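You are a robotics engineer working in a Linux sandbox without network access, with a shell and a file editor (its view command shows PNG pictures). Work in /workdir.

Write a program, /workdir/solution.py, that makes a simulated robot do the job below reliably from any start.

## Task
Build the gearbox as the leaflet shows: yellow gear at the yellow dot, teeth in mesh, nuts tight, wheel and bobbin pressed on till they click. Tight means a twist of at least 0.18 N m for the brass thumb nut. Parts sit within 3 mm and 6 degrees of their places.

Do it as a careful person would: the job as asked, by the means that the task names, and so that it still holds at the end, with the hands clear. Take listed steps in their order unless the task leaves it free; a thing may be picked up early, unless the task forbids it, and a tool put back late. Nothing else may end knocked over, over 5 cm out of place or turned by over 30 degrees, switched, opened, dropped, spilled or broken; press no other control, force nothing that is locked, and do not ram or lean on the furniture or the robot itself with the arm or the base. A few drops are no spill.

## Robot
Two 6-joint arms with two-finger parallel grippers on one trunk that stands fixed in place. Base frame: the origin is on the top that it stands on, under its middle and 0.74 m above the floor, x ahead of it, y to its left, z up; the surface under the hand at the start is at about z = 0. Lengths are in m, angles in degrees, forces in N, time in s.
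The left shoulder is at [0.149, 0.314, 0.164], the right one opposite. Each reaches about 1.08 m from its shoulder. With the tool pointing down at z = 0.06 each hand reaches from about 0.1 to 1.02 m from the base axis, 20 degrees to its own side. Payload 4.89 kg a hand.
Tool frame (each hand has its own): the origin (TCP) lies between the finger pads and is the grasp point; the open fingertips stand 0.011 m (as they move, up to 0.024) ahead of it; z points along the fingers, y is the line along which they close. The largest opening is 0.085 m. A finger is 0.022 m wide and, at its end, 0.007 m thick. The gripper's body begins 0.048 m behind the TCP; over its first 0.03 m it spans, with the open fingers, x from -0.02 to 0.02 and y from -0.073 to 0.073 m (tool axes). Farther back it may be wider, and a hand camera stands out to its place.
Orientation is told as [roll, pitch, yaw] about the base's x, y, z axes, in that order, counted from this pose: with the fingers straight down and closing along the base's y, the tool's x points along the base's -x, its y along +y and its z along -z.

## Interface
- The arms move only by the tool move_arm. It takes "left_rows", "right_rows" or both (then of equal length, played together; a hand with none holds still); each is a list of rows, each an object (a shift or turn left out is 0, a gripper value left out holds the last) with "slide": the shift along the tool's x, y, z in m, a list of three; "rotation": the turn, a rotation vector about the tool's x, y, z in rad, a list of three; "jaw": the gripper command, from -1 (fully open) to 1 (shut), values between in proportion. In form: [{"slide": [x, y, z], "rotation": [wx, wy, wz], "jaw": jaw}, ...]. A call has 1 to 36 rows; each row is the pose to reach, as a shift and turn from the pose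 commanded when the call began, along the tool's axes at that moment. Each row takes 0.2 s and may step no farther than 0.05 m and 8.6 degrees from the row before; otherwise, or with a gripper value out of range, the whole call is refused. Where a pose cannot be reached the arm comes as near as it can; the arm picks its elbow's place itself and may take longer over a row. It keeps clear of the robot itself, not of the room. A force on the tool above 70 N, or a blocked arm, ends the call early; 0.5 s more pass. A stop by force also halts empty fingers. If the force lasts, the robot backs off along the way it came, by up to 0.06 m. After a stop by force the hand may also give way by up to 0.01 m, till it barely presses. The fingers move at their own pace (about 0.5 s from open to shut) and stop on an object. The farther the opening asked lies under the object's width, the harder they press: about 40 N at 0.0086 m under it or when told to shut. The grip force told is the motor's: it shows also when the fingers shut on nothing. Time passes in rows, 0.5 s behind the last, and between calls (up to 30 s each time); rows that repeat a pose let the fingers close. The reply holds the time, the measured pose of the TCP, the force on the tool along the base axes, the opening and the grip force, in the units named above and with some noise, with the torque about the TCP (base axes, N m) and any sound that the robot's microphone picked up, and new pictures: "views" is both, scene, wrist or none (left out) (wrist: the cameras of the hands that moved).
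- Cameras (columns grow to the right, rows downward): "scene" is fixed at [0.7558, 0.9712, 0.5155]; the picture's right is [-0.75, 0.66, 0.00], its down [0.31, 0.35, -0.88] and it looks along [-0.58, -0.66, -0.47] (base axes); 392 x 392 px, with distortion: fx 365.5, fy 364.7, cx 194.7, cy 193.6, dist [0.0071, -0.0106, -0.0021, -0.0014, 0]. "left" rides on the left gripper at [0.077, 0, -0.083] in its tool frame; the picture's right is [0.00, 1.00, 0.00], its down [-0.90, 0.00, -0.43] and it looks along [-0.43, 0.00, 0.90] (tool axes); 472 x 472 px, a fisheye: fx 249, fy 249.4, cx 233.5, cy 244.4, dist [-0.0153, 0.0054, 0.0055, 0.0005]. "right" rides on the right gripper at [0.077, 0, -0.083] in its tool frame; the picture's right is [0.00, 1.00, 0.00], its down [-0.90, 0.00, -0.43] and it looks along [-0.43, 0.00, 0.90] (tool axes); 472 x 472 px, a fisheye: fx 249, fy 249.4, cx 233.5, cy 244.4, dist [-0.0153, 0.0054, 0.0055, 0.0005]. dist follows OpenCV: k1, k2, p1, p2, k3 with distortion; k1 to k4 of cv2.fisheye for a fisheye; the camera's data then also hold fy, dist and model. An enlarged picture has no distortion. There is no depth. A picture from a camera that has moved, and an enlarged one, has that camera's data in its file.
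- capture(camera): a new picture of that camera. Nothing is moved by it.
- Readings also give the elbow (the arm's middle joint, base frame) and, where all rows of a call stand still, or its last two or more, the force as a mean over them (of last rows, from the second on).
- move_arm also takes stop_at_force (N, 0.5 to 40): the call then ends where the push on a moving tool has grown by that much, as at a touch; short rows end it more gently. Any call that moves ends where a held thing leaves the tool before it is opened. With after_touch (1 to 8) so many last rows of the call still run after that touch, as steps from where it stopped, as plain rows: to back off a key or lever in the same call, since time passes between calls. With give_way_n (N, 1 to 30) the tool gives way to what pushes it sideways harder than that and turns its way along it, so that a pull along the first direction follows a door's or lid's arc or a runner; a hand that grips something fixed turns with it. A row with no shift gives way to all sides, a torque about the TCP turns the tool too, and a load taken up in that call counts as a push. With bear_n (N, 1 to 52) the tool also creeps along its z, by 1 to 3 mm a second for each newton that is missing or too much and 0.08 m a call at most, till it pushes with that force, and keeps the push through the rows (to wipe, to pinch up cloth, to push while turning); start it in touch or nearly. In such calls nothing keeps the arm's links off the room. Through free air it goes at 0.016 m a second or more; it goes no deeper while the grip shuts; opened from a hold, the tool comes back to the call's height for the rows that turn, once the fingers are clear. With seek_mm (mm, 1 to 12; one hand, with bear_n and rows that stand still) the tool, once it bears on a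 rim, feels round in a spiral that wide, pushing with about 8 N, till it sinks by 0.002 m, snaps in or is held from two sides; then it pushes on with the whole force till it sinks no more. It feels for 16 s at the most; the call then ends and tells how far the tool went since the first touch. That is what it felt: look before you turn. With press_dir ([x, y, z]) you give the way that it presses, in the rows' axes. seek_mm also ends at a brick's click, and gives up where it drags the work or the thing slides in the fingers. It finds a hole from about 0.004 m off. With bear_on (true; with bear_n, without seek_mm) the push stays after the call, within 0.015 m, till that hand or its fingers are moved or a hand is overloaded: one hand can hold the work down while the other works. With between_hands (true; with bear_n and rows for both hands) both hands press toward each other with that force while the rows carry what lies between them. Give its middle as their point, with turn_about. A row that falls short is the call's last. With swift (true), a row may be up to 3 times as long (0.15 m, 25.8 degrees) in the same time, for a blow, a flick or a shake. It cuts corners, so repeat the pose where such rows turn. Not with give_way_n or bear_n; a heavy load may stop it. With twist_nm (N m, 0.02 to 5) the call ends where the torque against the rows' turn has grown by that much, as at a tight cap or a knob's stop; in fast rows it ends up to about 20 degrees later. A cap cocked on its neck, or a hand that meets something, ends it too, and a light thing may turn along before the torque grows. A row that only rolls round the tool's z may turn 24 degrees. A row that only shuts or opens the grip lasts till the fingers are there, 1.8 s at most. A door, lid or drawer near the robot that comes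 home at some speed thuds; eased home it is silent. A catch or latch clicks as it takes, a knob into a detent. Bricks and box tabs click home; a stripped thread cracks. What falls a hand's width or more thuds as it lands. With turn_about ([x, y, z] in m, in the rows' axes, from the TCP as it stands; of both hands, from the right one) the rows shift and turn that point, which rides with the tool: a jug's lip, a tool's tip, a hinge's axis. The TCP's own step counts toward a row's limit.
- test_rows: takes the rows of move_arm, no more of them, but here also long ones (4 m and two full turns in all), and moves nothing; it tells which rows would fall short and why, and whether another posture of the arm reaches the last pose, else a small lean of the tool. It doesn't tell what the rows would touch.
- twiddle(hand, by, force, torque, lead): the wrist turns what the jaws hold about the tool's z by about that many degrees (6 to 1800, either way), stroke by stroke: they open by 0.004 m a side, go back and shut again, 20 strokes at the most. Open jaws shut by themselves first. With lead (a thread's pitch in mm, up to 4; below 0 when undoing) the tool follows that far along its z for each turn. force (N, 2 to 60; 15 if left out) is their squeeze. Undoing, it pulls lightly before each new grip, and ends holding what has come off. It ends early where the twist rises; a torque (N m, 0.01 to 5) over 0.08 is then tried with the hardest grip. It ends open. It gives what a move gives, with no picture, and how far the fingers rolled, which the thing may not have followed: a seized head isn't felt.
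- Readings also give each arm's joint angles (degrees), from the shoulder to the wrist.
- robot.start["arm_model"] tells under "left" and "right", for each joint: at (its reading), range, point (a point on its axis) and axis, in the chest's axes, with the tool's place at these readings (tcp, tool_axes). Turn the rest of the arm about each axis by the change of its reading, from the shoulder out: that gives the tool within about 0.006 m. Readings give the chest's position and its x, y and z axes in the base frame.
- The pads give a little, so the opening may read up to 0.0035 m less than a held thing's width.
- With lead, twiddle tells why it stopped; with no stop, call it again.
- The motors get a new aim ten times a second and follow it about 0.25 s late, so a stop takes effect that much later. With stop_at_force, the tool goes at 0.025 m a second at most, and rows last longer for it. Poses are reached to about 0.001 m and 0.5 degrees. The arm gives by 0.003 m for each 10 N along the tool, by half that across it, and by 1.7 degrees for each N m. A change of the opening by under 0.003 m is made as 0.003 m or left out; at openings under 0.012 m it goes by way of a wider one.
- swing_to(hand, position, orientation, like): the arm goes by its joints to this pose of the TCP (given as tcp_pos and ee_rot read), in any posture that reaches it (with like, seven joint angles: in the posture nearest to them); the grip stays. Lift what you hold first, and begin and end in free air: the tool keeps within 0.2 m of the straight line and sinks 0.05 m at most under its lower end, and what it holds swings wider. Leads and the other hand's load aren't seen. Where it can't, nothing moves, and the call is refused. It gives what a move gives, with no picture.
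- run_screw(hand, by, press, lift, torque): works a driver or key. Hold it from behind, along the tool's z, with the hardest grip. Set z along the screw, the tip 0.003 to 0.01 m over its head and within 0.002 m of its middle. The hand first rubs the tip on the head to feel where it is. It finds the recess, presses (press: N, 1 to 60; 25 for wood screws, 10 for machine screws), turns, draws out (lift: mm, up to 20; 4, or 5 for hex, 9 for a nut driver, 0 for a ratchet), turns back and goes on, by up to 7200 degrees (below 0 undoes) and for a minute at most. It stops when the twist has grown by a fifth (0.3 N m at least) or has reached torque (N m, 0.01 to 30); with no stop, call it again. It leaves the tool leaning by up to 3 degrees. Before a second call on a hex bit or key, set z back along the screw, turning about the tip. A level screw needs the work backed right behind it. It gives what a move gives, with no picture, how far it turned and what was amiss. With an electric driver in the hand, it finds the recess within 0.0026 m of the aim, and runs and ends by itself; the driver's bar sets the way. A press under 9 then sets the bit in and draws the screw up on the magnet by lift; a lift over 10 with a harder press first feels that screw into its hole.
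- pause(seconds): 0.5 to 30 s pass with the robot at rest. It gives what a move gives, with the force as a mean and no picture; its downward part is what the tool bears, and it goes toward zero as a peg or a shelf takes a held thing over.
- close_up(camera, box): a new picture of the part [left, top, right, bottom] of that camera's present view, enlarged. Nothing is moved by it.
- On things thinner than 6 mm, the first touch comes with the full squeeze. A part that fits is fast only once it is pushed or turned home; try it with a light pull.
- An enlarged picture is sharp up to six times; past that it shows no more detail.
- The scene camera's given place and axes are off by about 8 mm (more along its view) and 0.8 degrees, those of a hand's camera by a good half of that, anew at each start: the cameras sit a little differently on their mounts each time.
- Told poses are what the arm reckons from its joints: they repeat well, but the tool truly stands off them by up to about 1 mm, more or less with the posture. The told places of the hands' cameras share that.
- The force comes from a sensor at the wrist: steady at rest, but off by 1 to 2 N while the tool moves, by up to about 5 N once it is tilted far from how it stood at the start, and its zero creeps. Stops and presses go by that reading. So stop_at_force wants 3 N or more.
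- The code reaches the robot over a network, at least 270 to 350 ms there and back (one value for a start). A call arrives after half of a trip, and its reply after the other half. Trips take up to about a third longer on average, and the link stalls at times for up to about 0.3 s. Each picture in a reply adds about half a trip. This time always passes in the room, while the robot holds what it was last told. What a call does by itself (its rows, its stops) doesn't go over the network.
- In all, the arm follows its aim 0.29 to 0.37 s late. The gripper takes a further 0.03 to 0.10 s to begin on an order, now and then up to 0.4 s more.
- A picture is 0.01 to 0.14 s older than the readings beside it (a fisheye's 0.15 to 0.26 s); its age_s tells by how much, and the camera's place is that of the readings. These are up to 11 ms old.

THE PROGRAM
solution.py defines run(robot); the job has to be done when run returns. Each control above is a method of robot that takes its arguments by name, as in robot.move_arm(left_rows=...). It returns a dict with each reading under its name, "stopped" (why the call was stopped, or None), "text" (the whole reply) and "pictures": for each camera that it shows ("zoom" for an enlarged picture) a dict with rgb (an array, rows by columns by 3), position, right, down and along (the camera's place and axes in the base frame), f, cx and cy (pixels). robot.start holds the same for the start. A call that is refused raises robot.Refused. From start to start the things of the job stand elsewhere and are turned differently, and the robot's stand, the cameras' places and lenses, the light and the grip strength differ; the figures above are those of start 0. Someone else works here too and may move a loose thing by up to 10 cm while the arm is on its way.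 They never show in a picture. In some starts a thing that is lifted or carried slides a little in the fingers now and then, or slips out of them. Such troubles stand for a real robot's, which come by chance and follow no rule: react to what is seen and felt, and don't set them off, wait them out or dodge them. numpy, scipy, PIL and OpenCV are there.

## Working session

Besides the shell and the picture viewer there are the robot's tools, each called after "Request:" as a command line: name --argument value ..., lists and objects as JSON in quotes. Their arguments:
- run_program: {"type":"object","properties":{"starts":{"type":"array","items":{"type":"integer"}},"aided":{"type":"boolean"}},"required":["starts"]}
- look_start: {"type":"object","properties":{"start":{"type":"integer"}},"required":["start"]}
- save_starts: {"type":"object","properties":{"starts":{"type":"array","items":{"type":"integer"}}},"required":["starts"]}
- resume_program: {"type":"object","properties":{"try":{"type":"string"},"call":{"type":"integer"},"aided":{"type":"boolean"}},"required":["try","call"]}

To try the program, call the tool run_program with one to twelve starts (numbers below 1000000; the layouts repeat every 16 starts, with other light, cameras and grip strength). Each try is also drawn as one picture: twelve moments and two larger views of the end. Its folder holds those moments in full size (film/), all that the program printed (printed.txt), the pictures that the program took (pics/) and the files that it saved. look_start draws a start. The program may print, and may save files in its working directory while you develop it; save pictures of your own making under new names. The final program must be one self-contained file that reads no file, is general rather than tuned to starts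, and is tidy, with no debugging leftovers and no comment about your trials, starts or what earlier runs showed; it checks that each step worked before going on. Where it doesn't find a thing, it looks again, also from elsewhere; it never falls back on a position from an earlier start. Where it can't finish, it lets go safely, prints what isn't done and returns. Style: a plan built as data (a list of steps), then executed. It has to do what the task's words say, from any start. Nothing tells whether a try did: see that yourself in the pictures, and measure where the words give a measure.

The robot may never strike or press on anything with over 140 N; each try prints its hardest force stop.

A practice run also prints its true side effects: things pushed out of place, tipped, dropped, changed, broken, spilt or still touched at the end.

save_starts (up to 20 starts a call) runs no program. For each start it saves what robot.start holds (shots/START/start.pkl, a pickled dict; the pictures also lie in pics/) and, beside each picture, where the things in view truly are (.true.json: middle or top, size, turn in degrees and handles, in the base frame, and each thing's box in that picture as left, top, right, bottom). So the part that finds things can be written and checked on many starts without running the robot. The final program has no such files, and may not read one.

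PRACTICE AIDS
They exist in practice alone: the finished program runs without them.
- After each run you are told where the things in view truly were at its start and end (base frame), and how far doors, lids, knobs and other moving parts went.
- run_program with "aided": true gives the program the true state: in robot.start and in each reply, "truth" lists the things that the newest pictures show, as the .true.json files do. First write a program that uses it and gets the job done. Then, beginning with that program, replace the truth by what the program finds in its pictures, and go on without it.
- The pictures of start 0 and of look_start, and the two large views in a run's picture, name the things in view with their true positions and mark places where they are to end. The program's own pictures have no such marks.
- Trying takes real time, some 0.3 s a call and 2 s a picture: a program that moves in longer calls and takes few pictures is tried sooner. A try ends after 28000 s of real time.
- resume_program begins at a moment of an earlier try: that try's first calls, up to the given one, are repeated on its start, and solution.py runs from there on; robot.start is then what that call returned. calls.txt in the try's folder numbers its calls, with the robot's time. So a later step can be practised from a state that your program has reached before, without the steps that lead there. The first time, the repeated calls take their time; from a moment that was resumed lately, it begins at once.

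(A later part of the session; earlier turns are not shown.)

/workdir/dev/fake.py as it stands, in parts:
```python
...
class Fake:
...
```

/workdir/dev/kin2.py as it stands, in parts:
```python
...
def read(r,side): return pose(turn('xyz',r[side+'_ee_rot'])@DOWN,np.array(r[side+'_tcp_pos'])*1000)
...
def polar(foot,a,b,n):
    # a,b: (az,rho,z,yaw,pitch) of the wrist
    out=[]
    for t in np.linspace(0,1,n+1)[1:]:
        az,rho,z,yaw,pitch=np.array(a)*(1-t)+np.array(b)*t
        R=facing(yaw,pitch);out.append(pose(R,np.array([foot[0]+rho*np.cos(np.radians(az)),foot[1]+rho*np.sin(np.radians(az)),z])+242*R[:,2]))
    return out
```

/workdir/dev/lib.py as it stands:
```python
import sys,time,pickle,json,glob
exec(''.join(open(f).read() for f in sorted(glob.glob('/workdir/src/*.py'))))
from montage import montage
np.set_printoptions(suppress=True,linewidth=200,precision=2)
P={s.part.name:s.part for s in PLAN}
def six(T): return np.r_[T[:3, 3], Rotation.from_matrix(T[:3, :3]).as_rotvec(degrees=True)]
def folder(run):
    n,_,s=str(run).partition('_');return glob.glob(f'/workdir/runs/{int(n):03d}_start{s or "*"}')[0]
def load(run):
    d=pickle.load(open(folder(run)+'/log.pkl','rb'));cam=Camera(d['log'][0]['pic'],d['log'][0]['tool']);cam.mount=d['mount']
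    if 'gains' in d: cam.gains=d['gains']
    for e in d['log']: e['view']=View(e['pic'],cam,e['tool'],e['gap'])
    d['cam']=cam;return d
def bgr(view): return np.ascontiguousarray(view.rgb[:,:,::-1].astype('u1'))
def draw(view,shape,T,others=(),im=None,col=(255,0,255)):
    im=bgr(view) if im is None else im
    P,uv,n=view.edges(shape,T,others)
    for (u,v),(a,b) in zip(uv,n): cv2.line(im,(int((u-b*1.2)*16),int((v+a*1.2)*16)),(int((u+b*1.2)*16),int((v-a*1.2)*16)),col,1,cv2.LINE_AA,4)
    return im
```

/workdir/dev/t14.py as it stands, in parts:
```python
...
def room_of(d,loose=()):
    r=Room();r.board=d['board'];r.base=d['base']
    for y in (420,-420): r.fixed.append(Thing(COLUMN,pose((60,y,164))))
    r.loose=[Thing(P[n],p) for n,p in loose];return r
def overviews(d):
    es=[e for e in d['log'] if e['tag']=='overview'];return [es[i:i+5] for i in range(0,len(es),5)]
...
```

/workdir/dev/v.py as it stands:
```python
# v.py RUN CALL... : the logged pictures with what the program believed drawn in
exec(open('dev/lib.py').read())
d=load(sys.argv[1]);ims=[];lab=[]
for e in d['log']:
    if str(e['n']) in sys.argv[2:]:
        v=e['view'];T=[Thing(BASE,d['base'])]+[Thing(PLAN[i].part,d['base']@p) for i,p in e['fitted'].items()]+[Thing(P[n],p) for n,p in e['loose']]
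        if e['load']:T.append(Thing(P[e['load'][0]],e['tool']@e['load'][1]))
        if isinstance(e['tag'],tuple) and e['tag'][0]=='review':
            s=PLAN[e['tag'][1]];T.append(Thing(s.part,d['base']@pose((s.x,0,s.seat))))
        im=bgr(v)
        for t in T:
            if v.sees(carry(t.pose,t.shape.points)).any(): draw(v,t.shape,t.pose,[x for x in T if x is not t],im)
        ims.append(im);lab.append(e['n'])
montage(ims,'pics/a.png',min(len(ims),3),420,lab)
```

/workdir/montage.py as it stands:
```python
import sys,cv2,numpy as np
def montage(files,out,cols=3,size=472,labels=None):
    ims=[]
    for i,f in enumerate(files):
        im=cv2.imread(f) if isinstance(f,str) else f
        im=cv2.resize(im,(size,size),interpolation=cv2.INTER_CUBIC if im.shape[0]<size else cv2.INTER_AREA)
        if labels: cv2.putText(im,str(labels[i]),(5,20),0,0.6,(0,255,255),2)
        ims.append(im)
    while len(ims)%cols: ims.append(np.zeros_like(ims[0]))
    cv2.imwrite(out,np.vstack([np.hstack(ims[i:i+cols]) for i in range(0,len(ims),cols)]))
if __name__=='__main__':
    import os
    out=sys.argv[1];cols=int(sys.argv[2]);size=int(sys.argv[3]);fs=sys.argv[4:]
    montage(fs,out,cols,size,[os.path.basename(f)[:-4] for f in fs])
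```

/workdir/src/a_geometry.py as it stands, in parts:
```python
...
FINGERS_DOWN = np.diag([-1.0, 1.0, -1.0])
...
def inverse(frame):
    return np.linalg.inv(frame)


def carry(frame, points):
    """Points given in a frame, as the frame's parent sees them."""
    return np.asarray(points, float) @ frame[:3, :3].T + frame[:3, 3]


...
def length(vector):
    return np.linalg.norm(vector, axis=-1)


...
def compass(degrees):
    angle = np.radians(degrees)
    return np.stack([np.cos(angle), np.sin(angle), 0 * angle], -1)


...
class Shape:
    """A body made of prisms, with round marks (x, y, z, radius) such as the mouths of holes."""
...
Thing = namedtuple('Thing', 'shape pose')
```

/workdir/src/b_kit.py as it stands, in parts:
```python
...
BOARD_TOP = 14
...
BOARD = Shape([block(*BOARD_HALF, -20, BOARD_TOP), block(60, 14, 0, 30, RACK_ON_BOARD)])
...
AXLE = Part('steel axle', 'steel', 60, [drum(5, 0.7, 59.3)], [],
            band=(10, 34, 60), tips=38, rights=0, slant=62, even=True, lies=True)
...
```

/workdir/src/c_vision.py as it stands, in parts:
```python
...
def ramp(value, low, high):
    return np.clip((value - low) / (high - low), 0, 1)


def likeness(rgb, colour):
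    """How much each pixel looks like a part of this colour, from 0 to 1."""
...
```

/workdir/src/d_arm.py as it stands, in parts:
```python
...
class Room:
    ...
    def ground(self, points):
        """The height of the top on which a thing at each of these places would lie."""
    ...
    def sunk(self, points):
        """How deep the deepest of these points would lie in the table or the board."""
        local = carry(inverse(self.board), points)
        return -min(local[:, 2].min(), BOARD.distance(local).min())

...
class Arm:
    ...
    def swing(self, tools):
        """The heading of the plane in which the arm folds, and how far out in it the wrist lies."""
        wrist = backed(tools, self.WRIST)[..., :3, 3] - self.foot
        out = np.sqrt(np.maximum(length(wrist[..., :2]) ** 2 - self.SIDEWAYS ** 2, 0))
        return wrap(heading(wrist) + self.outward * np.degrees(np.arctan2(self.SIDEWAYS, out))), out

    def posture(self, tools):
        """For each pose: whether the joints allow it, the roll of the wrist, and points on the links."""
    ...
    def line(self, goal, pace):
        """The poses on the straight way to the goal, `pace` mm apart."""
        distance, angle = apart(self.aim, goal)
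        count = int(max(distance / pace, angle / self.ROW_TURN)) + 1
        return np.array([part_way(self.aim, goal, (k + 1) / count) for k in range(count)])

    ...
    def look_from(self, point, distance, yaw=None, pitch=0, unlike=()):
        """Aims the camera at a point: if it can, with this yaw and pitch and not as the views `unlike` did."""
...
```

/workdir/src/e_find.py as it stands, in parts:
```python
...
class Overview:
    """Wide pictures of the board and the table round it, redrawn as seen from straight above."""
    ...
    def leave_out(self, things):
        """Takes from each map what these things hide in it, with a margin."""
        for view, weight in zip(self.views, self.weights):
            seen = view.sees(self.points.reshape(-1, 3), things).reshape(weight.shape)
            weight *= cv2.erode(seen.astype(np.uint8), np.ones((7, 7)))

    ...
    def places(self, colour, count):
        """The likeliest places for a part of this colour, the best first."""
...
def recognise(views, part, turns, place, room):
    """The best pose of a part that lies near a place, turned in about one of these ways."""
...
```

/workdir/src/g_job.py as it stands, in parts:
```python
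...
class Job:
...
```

View /workdir/pics/a.png

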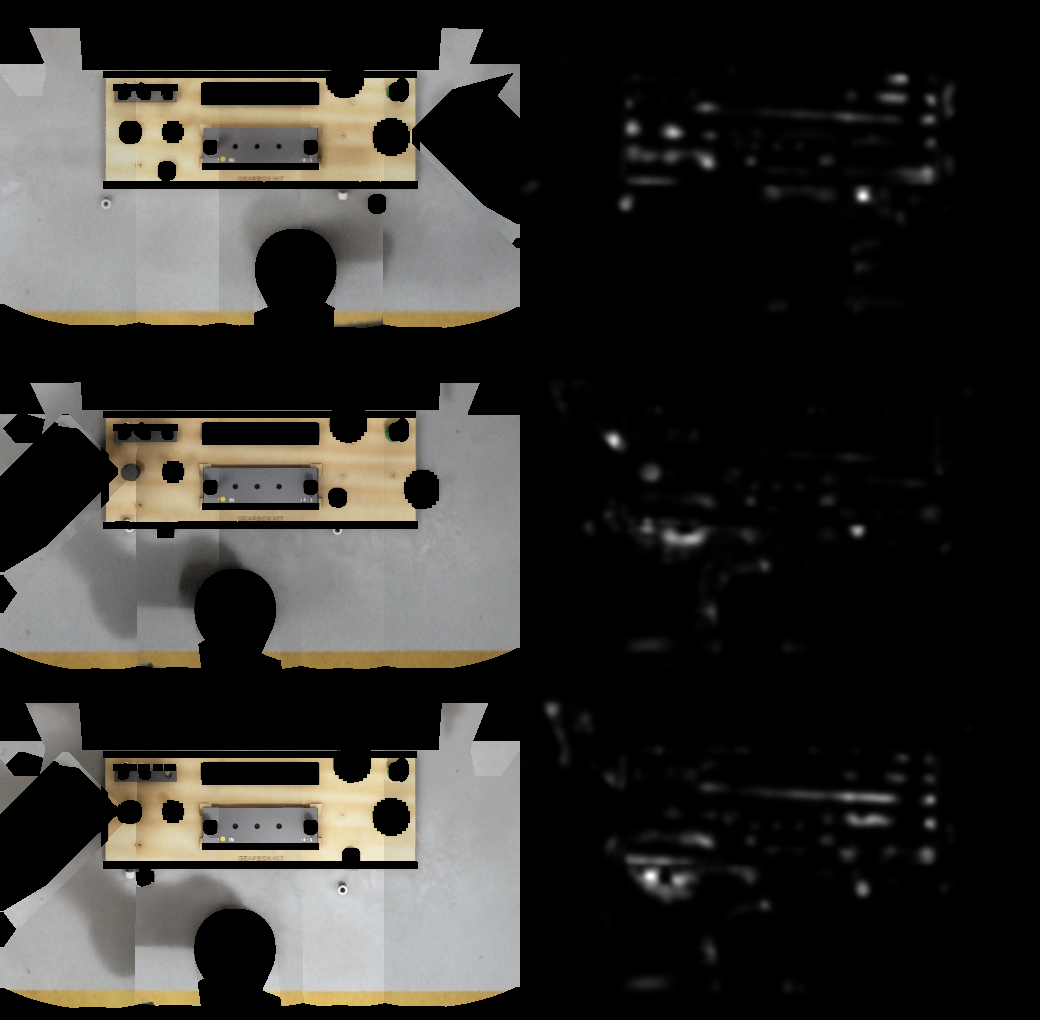

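```bash
cd /workdir && cat > dev/t15.py <<'E'
exec(open('dev/t14.py').read().split("if __name__")[0])
def humps(shade,span):
    """How far each cell rises above the highest level that runs through it for `span` cells in a straight line."""
    levels=[]
    for way in compass(np.arange(0,180,15))[:,:2]:
        kernel=np.zeros((span+1,span+1),np.uint8)
        x,y=(span//2+np.rint(np.outer(np.linspace(-1,1,2*span+1)*(span//2),way)).astype(int)).T
        kernel[y,x]=1
        levels.append(cv2.morphologyEx(shade,cv2.MORPH_OPEN,kernel))
    return shade-np.max(levels,0)
def marks(self,rgb,colour):
    like = likeness(rgb, colour)
    if colour not in ('white', 'steel', 'black'):
        return np.maximum(like - cv2.medianBlur((255 * like).astype(np.uint8), 75) / 255, 0)
    shade=np.log(cv2.GaussianBlur(rgb[...,2],(0,0),0.7)+12)
    span={'white':18,'black':30,'steel':44}[colour]
    bright,dark=ramp(humps(shade,span),0.03,0.2),ramp(humps(-shade,span),0.1,0.6)
    marks = {'white': bright + 0.6 * dark, 'steel': bright + dark, 'black': dark}[colour]
    return like * marks * np.where(self.cluttered, 0.6, 1)
Overview.marks=marks
old=Overview.leave_out
Overview.leave_out=lambda s,things:old(s,[t if t.shape is not BOARD else Thing(Shape(BOARD.prisms[1:]),t.pose) for t in things])
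TRUE={'17_13':[(100,247),(423,595)],'17_2':[(318,-450),(29,-145)],'17_4':[(17,-163),(297,-486)]}
rows=[]
for run in TRUE:
  d=load(run)
  for k,es in enumerate(overviews(d)):
    last=[e for e in d['log'] if e['tag']!='overview' and not e['fitted']][-1]
    room=room_of(d);d['cam'].gains[:]=1
    o=Overview([e['view'] for e in es],room)
    o.leave_out([Thing(P[n],p) for n,p in last['loose'] if 'spacer' not in n and 'wheel' not in n])
    t=time.time();print(run,k,'black',[tuple(int(x) for x in p[:2]) for p in o.places('black',3)],round(time.time()-t,1))
    o.leave_out([Thing(P[n],p) for n,p in last['loose'] if 'wheel' in n])
    print('  white',[(int(p[0]),int(p[1]),'*'*int(min(length(p[:2]-np.array(TRUE[run])))<12)) for p in o.places('white',6)])
    bl=lambda i:cv2.GaussianBlur(i.astype('f4'),(0,0),3)
    s=sum(bl(o.marks(r,'white')*w) for r,w in zip(o.maps,o.weights))/(sum(bl(w) for w in o.weights)+.2)
    rows.append(cv2.cvtColor(np.clip(s*500,0,255).astype('u1')[::-1],cv2.COLOR_GRAY2BGR))
cv2.imwrite('pics/a.png',np.vstack([np.hstack(rows[i:i+2]) for i in (0,2,4)]))
E
rm -f pics/a.png; python3 dev/t15.py
```

```text
17_13 0 black [(487, 459), (104, 239), (424, 588)] 0.2
  white [(96, 250, '*'), (304, 359, ''), (453, 430, ''), (135, 16, ''), (420, 595, '*'), (198, 252, '')]
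17_13 1 black [(489, 459), (422, 594), (253, 271)] 0.1
  white [(99, 248, '*'), (421, 596, '*'), (302, 357, ''), (196, 253, ''), (72, 83, ''), (515, 488, '')]
17_13 2 black [(489, 459), (422, 591), (288, 302)] 0.1
  white [(98, 249, '*'), (421, 596, '*'), (306, 358, ''), (134, 17, ''), (199, 251, ''), (72, 81, '')]
17_2 0 black [(108, -71), (316, -452), (296, -308)] 0.1
  white [(315, -454, '*'), (23, -149, '*'), (206, -260, ''), (315, -368, ''), (296, -308, ''), (232, -245, '')]
17_4 0 black [(102, -75), (346, -339), (38, -173)] 0.1
  white [(14, -169, '*'), (519, -456, ''), (206, -261, ''), (298, -485, '*'), (315, -368, ''), (484, -491, '')]
17_4 1 black [(107, -76), (295, -484), (47, -182)] 0.1
  white [(16, -165, '*'), (295, -487, '*'), (204, -262, ''), (311, -368, ''), (292, -311, ''), (229, -248, '')]
```

View /workdir/pics/a.png

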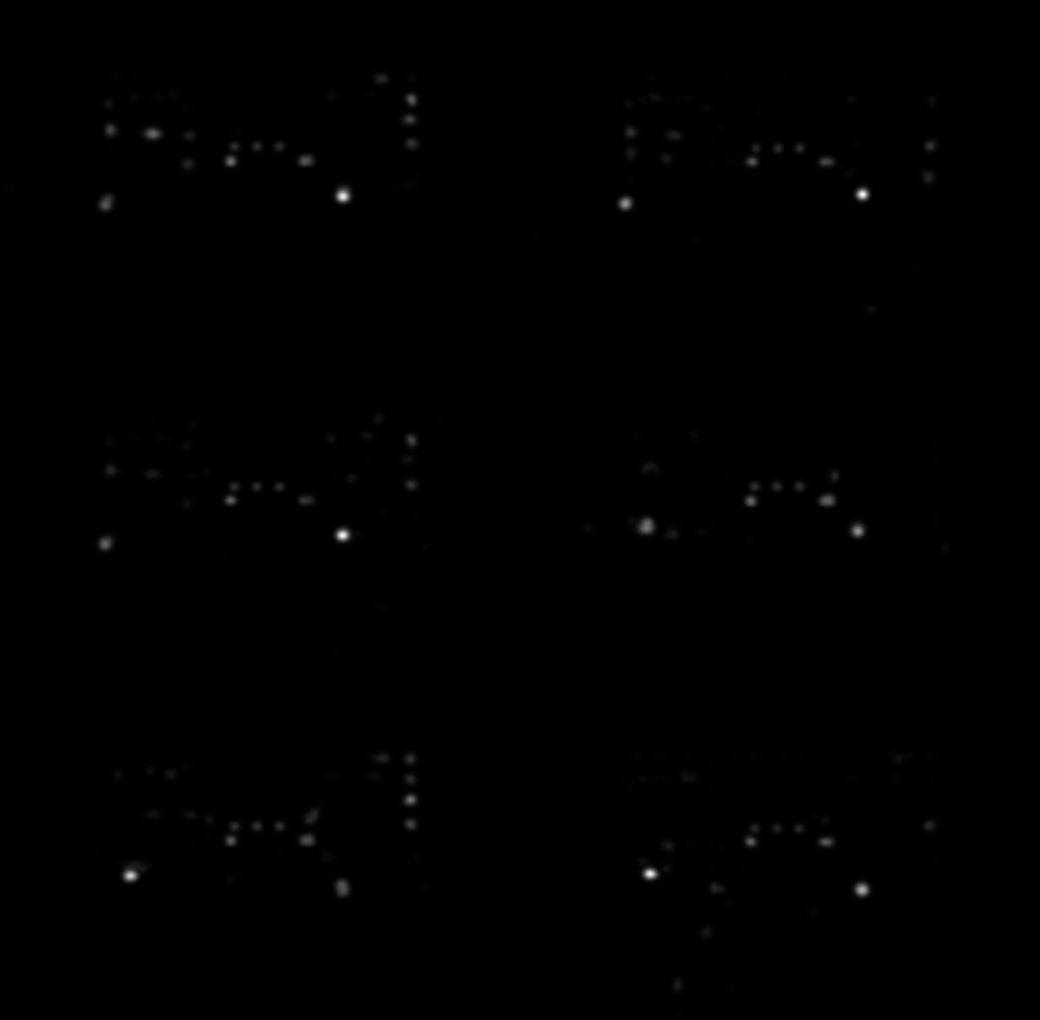

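```bash
cd /workdir && python3 - <<'E'
s=open('dev/t15.py').read()
s=s.replace("return like * marks * np.where(self.cluttered, 0.6, 1)","like=ramp((rgb+6).min(-1)/(rgb+6).max(-1),0.78,0.88) if colour=='white' else like\n    return like * marks * np.where(self.points[...,2]>BOARD_TOP+13, 0.3, 1)")
s=s.replace("print('  white'","sal=lambda:sum(cv2.GaussianBlur((o.marks(r,'white')*w).astype('f4'),(0,0),3) for r,w in zip(o.maps,o.weights))/(sum(cv2.GaussianBlur(w.astype('f4'),(0,0),3) for w in o.weights)+.2);S=sal()\n    print('  white'")
s=s.replace("'*'*int(","round(float(S[length(o.points-p)<8].max()),2),'*'*int(")
open('dev/t15.py','w').write(s)
E
python3 dev/t15.py; for r in 8 9 10 11 12 13; do python3 - <<E
exec(open('dev/lib.py').read())
try:
    d=load($r);print($r,sum(e['tag']=='overview' for e in d['log']))
except Exception as e:print(e)
E
done
```

```text
17_13 0 black [(487, 459), (104, 239), (424, 588)] 0.2
  white [(96, 250, 0.47, '*'), (420, 595, 0.16, '*'), (304, 359, 0.11, ''), (519, 485, 0.09, ''), (133, 15, 0.08, ''), (198, 252, 0.08, '')]
17_13 1 black [(489, 459), (422, 594), (105, 237)] 0.1
  white [(99, 248, 0.49, '*'), (421, 596, 0.29, '*'), (302, 357, 0.09, ''), (196, 253, 0.07, '')]
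17_13 2 black [(489, 459), (422, 591), (104, 237)] 0.1
  white [(98, 249, 0.49, '*'), (421, 596, 0.19, '*'), (306, 358, 0.1, ''), (199, 251, 0.06, '')]
17_2 0 black [(108, -71), (316, -452), (24, -149)] 0.1
  white [(316, -453, 0.29, '*'), (24, -148, 0.27, '*'), (206, -260, 0.1, ''), (315, -368, 0.1, ''), (48, -196, 0.05, '')]
17_4 0 black [(102, -75), (39, -173), (301, -479)] 0.1
  white [(14, -169, 0.41, '*'), (297, -486, 0.14, '*'), (521, -458, 0.1, ''), (485, -492, 0.1, ''), (206, -261, 0.09, ''), (315, -368, 0.08, '')]
17_4 1 black [(107, -76), (295, -484), (48, -182)] 0.1
  white [(16, -166, 0.47, '*'), (295, -487, 0.32, '*'), (204, -262, 0.1, ''), (311, -368, 0.09, ''), (89, -278, 0.06, ''), (-100, -363, 0.06, '')]
8 0
9 5
[Errno 2] No such file or directory: '/workdir/runs/010_start8/log.pkl'
11 0
12 5
13 5
```

```bash
cd /workdir && rm -f pics/a.png; python3 - <<'E'
exec(open('dev/lib.py').read())
d=load('17_4');print([(e['n']) for e in d['log'] if 226<e['n']<240])
e=d['log'][-1]
for n,p in e['loose']:
    L=inverse(d['board'])@p;print(n,carry(L,P[n].middle),L[:3,2])
e=[e for e in d['log'] if e['n']==187][0]
for n,p in e['loose']:
    L=inverse(d['board'])@p;print(n,carry(L,P[n].middle),L[:3,2],p[:3,2])
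E
python3 dev/v.py 17_4 229 231 93 95 48 50
```

```text
[229, 231, 235, 237]
teal bridge bar [-0.35 70.56 28.48] [0.   0.01 1.  ]
green bobbin [274.52  75.5   29.  ] [0. 0. 1.]
brass thumb nut [-230.61 -131.26   13.46] [ 0.12 -0.99  0.01]
brass thumb nut [181.29 -94.69  22.  ] [0. 0. 1.]
black hand wheel [-259.59   -4.79   23.  ] [0. 0. 1.]
teal bridge bar [-0.35 70.56 28.48] [0.   0.01 1.  ] [0.01 0.01 1.  ]
large red gear [261.3  -14.58  37.5 ] [0. 0. 1.] [0. 0. 1.]
blue double gear [183.25  91.4   27.  ] [0. 0. 1.] [0. 0. 1.]
green bobbin [274.52  75.5   29.  ] [0. 0. 1.] [0. 0. 1.]
small yellow gear [-174.8    -4.27   43.5 ] [0. 0. 1.] [0. 0. 1.]
brass thumb nut [-230.61 -131.26   13.46] [ 0.12 -0.99  0.01] [-0.62 -0.79  0.01]
brass thumb nut [181.29 -94.69  22.  ] [0. 0. 1.] [0. 0. 1.]
black hand wheel [-259.59   -4.79   23.  ] [0. 0. 1.] [0. 0. 1.]
white spacer [-262.41 -127.12    7.78] [-0.11  0.99  0.01] [0.62 0.78 0.01]
```

View /workdir/pics/a.png

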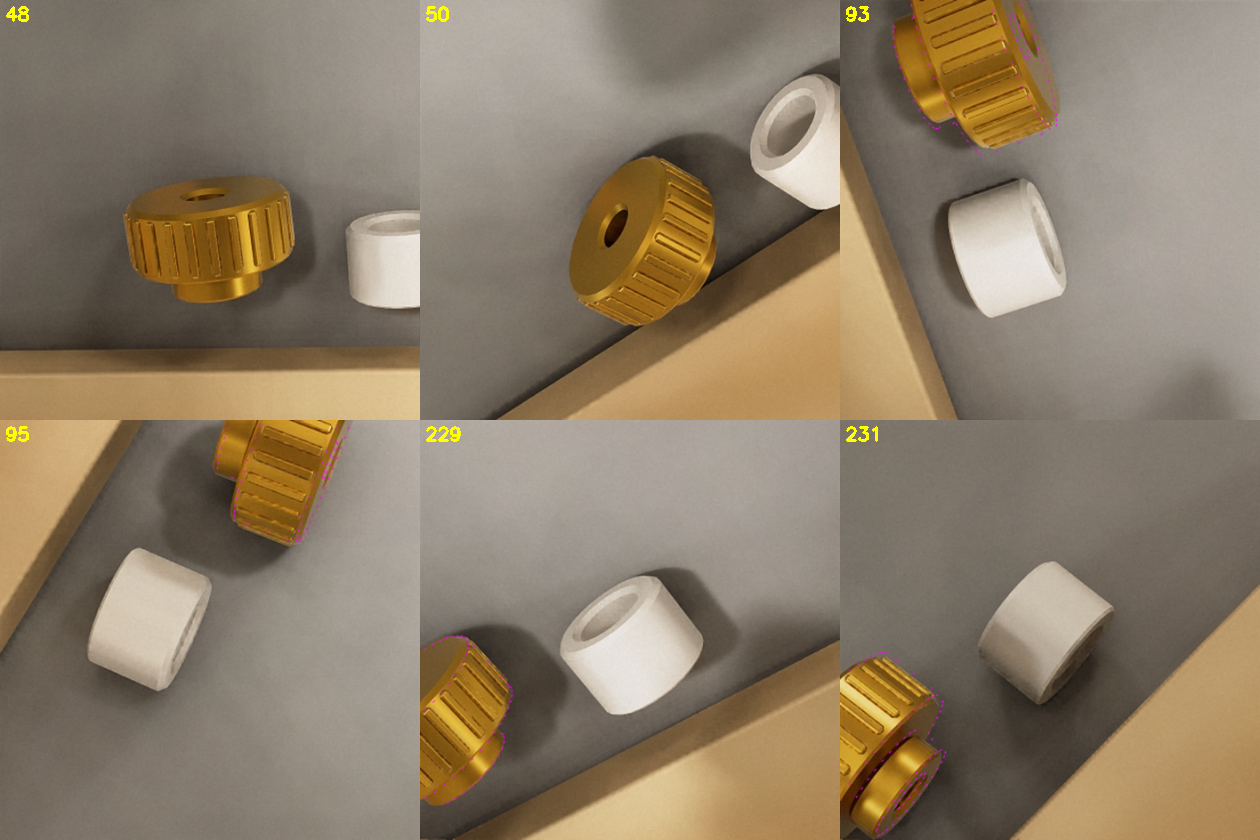

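```bash
cd /workdir && sed -n 120,140p runs/017_start13/calls.txt | cut -c1-700; echo; sed -n 86,96p runs/017_start2/calls.txt | cut -c1-300
```

```text
120 295.7 s move_arm
121 296.1 s capture
122 298.4 s move_arm
123 298.7 s capture
124 304.2 s move_arm
125 304.5 s close_up
126 308.3 s move_arm
127 308.6 s close_up
128 316.4 s move_arm
129 316.7 s close_up
130 320.4 s move_arm
131 321.5 s move_arm
132 323.5 s move_arm
133 328.4 s move_arm
134 329.6 s move_arm

86 234.4 s move_arm
87 237.6 s move_arm
88 238.0 s close_up
89 241.9 s move_arm
90 242.2 s close_up
91 249.3 s move_arm
92 251.2 s move_arm
```

```bash
cd /workdir && python3 - <<'E'
exec(open('dev/fake.py').read().split("if __name__")[0])
exec(open('dev/lib.py').read())
d=load('17_13');e=d['log'][-1];print(e['n'],e['tag'],six(e['tool']))
f=Fake(13);job=Job(f);arm=job.arm=job.arms[0];room=job.room;room.base=d['base'];room.board=d['board'];arm.camera.mount=d['mount']
room.loose=[Thing(P[n],p) for n,p in e['loose']]
T=e['tool'];f.r['left_tcp_pos']=list(T[:3,3]/1000);f.r['left_ee_rot']=list(Rotation.from_matrix(T[:3,:3]@FINGERS_DOWN).as_euler('xyz',degrees=True));arm.reading.update(f.r);arm.aim=arm.tool
print(arm.polar(T),arm.posture(T[None])[:2])
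old=arm.arrive
def ar(poses,gap=None):
    for p in poses:
        sw,out=arm.swing(p);print(arm.polar(p),arm.posture(p[None])[1],p[:3,3])
    old(poses,gap)
arm.arrive=ar
arm.look_from(e['tag'][1]*[1,1,0]+[0,0,6],190,unlike=[e['view']])
E
cat runs/017_start13/pics/129_zoom.json | head -40; sed -n 1,200p dev/kin2.py | head -50
```

```text
129 ('inspect', array([ 70.55, 330.35,   8.2 ]), ['white spacer']) [ 101.1   283.9    73.8   -71.58 -124.15  -26.08]
[-39.39 263.23  73.8    0.25   0.65 -20.54] (array([ True]), array([-16.02]))
[-39.39 263.23  95.8    0.25   0.65 -20.54] [-16.02] [101.1 283.9  95.8]
[-44.57 261.15  95.8    0.27   0.64 -22.95] [-18.06] [ 93.37 283.88  95.8 ]
[-49.7  259.1   95.8    0.29   0.62 -25.33] [-20.09] [ 86.04 284.07  95.8 ]
[-54.82 257.04  95.8    0.32   0.61 -27.71] [-22.14] [ 78.98 284.42  95.8 ]
[-59.95 254.99  95.8    0.34   0.59 -30.09] [-24.2] [ 72.16 284.88  95.8 ]
[-65.02 252.95  95.8    0.37   0.58 -32.45] [-26.25] [ 65.6  285.42  95.8 ]
[-70.14 250.9   95.8    0.39   0.56 -34.83] [-28.34] [ 59.11 286.01  95.8 ]
[-75.27 248.85  95.8    0.42   0.54 -37.21] [-30.45] [ 52.7  286.65  95.8 ]
[-80.39 246.79  95.8    0.44   0.53 -39.59] [-32.56] [ 46.33 287.32  95.8 ]
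[-85.52 244.74  95.8    0.46   0.51 -41.97] [-34.69] [ 39.93 288.05  95.8 ]
[-90.64 242.68  95.8    0.49   0.5  -44.36] [-36.83] [ 33.47 288.83  95.8 ]
[-90.64 242.68  84.71   0.49   0.5  -44.36] [-36.83] [ 33.47 288.83  84.71]
[-90.64 242.68  73.62   0.49   0.5  -44.36] [-36.83] [ 33.47 288.83  73.62]
[-90.64 242.68  73.62   0.49   0.5  -44.36] [-36.83] [ 33.47 288.83  73.62]
{"position": [0.4412, 0.4215, 0.2017], "right": [0.9658, 0.2593, -0.0002], "down": [0.251, -0.9353, -0.2497], "along": [-0.065, 0.241, -0.9684], "f": 1441.4, "cx": 238.5, "cy": 244.1, "age_s": 0.169}import numpy as np, cv2, pickle, time, re
from scipy.spatial.transform import Rotation
UP=np.array([0,0,1.])
DOWN=np.diag([-1.,1,-1])
def turn(axis,deg): return Rotation.from_euler(axis,deg,degrees=True).as_matrix()
def pose(R,p):
    R=np.asarray(R);p=np.asarray(p,float)
    T=np.zeros(np.broadcast_shapes(R.shape[:-2],p.shape[:-1])+(4,4));T[...,:3,:3]=R;T[...,:3,3]=p;T[...,3,3]=1;return T
def facing(yaw,pitch=0.): return turn('z',yaw)@DOWN@turn('y',pitch)
def unit(v): return v/np.maximum(np.linalg.norm(v,axis=-1,keepdims=True),1e-9)
def dot(a,b): return (a*b).sum(-1)
def wrap(a): return (a+180)%360-180
def links(T,foot,s):
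    z=T[...,:3,2];W=T[...,:3,3]-242*z;d=W-foot;rho=np.hypot(d[...,0],d[...,1])
    phi=np.arctan2(d[...,1],d[...,0])+s*np.arcsin(np.clip(134/rho,0,1))
    er=np.stack([np.cos(phi),np.sin(phi),0*phi],-1);et=np.cross(UP,er)
    u=unit(np.cross(z,et));W2=W-100*u
    r=dot(W2-foot,er);h=W2[...,2]-foot[2];D=np.hypot(r,h)
    bend=np.degrees(np.arccos(np.clip((D**2-425**2-392**2)/(2*425*392),-1,1)))
    el=np.arctan2(h,r)+np.arccos(np.clip((D**2+425**2-392**2)/(2*425*D),-1,1))
    E=foot+425*(np.cos(el)[...,None]*er+np.sin(el)[...,None]*UP)
    roll=np.degrees(np.arctan2(-dot(T[...,:3,1],u),-dot(T[...,:3,0],u)))
    q6=np.degrees(np.arccos(dot(z,et)*-s))
    q5=np.degrees(np.arctan2(u[...,2],dot(u,er)))+90-np.degrees(el)+bend
    side=-s*et
    return dict(phi=np.degrees(phi),lean=90-np.degrees(el),bend=bend,q5=q5,q6=q6,roll=roll,S=foot+0*er,S2=foot+138*side,E=E+138*side,E2=E+7*side,W1=W2-127*side,W2=W2,W=W,side=side,rho=rho)
def read(r,side): return pose(turn('xyz',r[side+'_ee_rot'])@DOWN,np.array(r[side+'_tcp_pos'])*1000)
def rows(T0,Ts):
    out=[]
    for T in Ts:
        D=np.linalg.inv(T0)@T;out.append(dict(slide=list(D[:3,3]/1000),rotation=list(Rotation.from_matrix(D[:3,:3]).as_rotvec())))
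    return out
def polar(foot,a,b,n):
    # a,b: (az,rho,z,yaw,pitch) of the wrist
    out=[]
    for t in np.linspace(0,1,n+1)[1:]:
        az,rho,z,yaw,pitch=np.array(a)*(1-t)+np.array(b)*t
        R=facing(yaw,pitch);out.append(pose(R,np.array([foot[0]+rho*np.cos(np.radians(az)),foot[1]+rho*np.sin(np.radians(az)),z])+242*R[:,2]))
    return out
```

```bash
cd /workdir && rm -f pics/a.png; python3 dev/v.py 17_4 56 58 60 120 122 148
```

```text
(no output)
```

View /workdir/pics/a.png

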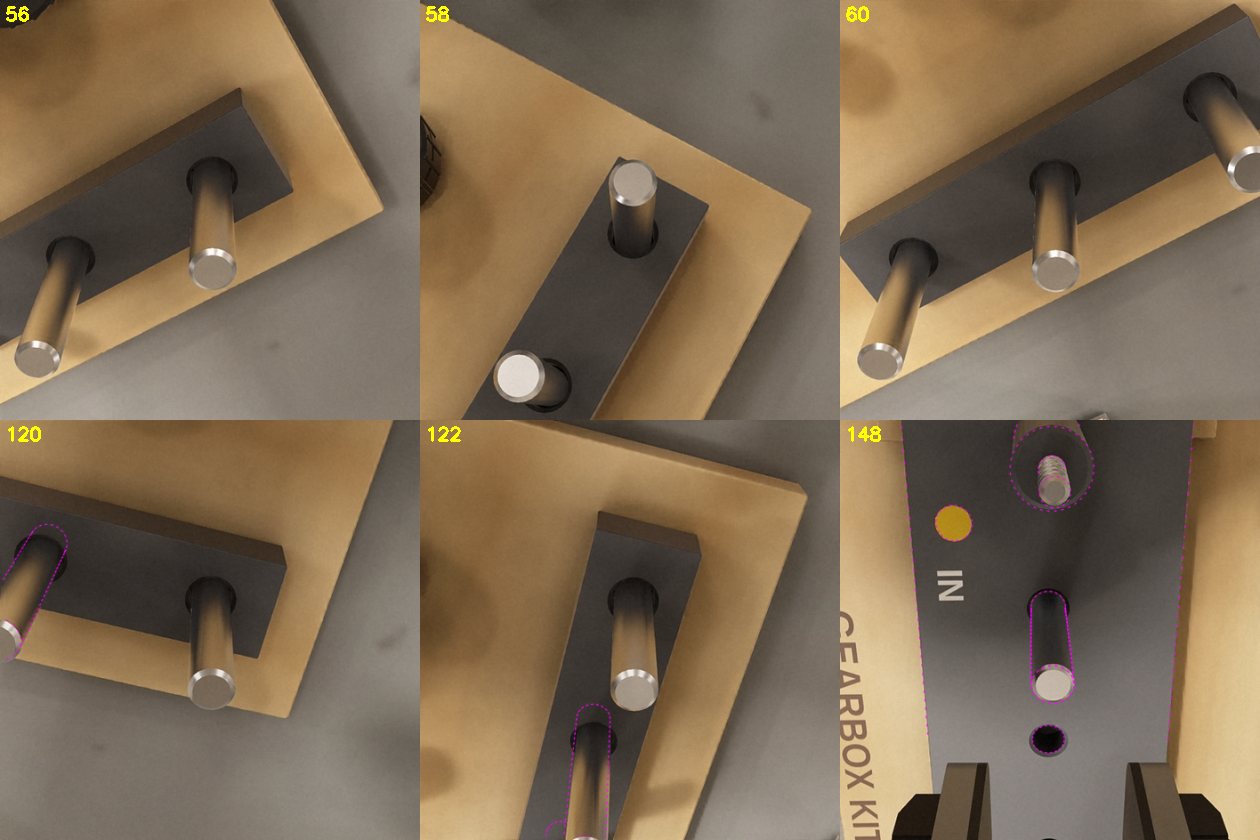

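```bash
cd /workdir && cat > dev/t16.py <<'E'
exec(open('dev/t14.py').read().split("if __name__")[0])
cs=colour_share
for run in ('17_4','17_2','17_13'):
    d=load(run);es=[e for e in d['log'] if isinstance(e['tag'],tuple) and e['tag'][0]=='inspect' and e['n']<140]
    for a,b in zip(es[::2],es[1::2]):
        if a['tag'][2][0] not in('steel axle','white spacer'):continue
        room=room_of(d,a['loose']);place=np.array([*a['tag'][1][:2],room.ground(a['tag'][1])]);V=[a['view'],b['view']]
        colour_share=lambda *a:1
        out=[]
        for w in (standing_ways,lying_ways):
            f=recognise(V,AXLE,w(AXLE),place,room)
            out.append((round(f.support,2),round(cs(V,AXLE,f.pose),2),round(room.sunk(carry(f.pose,AXLE.vertices)))) if f.pose is not None else None)
        print(run,b['n'],a['tag'][2][0],place,out)
E
python3 dev/t16.py
```

```text
17_4 58 steel axle [147.15 -14.9   30.29] [(np.float64(0.44), 0.56, 9), (np.float64(0.37), 0.69, 10)]
17_4 62 steel axle [179.05 -46.64  30.29] [(np.float64(0.6), 0.74, 12), (np.float64(0.37), 0.7, 6)]
17_4 66 steel axle [210.95 -78.38  30.29] [(np.float64(0.66), 0.65, 12), (np.float64(0.47), 0.77, 6)]
17_4 70 steel axle [102.37 -79.6   14.29] [(np.float64(0.16), 0.51, 13), (np.float64(0.2), 0.75, -5)]
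17_4 74 steel axle [  16.55 -170.53    0.29] [(np.float64(0.17), 0.75, -4), (np.float64(0.3), 0.56, 7)]
17_4 78 steel axle [ 298.35 -484.72    0.29] [(np.float64(0.19), 0.96, -10), (np.float64(0.26), 0.92, -3)]
17_4 82 steel axle [  49.6  -216.39    0.29] [(np.float64(0.08), 0.64, 1), (np.float64(0.13), 0.51, -10)]
17_4 86 steel axle [ 401.16 -396.65   14.29] [(np.float64(0.12), 0.33, -1), (np.float64(0.2), 0.44, 2)]
17_4 95 white spacer [  13.59 -171.45    0.29] [(np.float64(0.23), 0.91, -16), (np.float64(0.37), 0.75, -14)]
17_4 99 white spacer [  49.48 -216.92    0.29] [(np.float64(0.19), 0.75, -8), (np.float64(0.37), 0.36, -13)]
17_4 103 white spacer [ 401.16 -396.65   14.29] [(np.float64(0.21), 0.0, -1), (np.float64(0.22), 0.01, -1)]
17_4 107 white spacer [ 431.94 -362.97   14.29] [(np.float64(0.07), 0.12, -10), (np.float64(0.24), 0.0, -6)]
17_4 122 steel axle [147.15 -14.9   30.29] [(np.float64(0.63), 0.65, 11), (np.float64(0.32), 0.46, 5)]
17_4 126 white spacer [ 170.39 -318.61    0.29] [(np.float64(0.03), 0.89, 2), (np.float64(0.14), 0.95, 0)]
17_4 130 white spacer [   5.67 -192.17    0.29] [(np.float64(0.21), 0.5, -12), (np.float64(0.37), 0.25, -9)]
17_4 135 white spacer [ 295.8  -486.74    0.29] [(np.float64(0.29), 0.97, -11), (np.float64(0.34), 0.98, -10)]
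17_2 58 steel axle [148.14 -13.91  29.8 ] [(np.float64(0.52), 0.85, 11), (np.float64(0.37), 0.81, 6)]
17_2 62 steel axle [179.99 -45.7   29.8 ] [(np.float64(0.82), 0.81, 12), (np.float64(0.49), 0.79, 9)]
17_2 66 steel axle [211.84 -77.49  29.8 ] [(np.float64(0.76), 0.69, 12), (np.float64(0.49), 0.74, 12)]
17_2 85 white spacer [98.82 19.   -0.2 ] [(np.float64(0.07), 1.0, -4), (np.float64(0.22), 1.0, -1)]
17_2 90 white spacer [  59.21 -218.95   -0.2 ] [(np.float64(0.19), 0.25, -7), (np.float64(0.27), 0.41, -6)]
17_13 58 steel axle [551.36 417.37  30.2 ] [(np.float64(0.67), 0.66, 13), (np.float64(0.56), 0.71, 10)]
17_13 62 steel axle [519.54 385.55  30.2 ] [(np.float64(0.63), 0.7, 13), (np.float64(0.48), 0.71, 8)]
17_13 66 steel axle [487.72 353.73  30.2 ] [(np.float64(0.64), 0.71, 12), (np.float64(0.53), 0.81, 5)]
17_13 75 white spacer [ 96.98 249.39   0.2 ] [(np.float64(0.34), 1.0, 1), (np.float64(0.32), 0.96, -9)]
17_13 79 white spacer [455.51 428.84  14.2 ] [(np.float64(0.1), 0.03, 11), (np.float64(0.16), 0.01, -11)]
17_13 83 white spacer [366.08 421.86  14.2 ] [(np.float64(0.09), 0.46, -10), (np.float64(0.16), 0.36, -9)]
17_13 87 white spacer [518.51 480.52  14.2 ] [(np.float64(0.14), 0.29, 0), (np.float64(0.37), 0.5, -11)]
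17_13 103 white spacer [424.65 468.56  14.2 ] [(np.float64(0.08), 0.37, -14), (np.float64(0.13), 0.25, 1)]
17_13 107 white spacer [ 34.98 129.7   14.2 ] [(np.float64(0.19), 0.84, 9), (np.float64(0.35), 0.81, 6)]
17_13 112 white spacer [-98.39 371.5    0.2 ] [(np.float64(0.07), 0.73, 1), (np.float64(0.31), 1.0, 4)]
17_13 127 white spacer [282.26 208.7   14.2 ] [(np.float64(0.12), 0.16, -13), (np.float64(0.33), 0.07, -10)]
```

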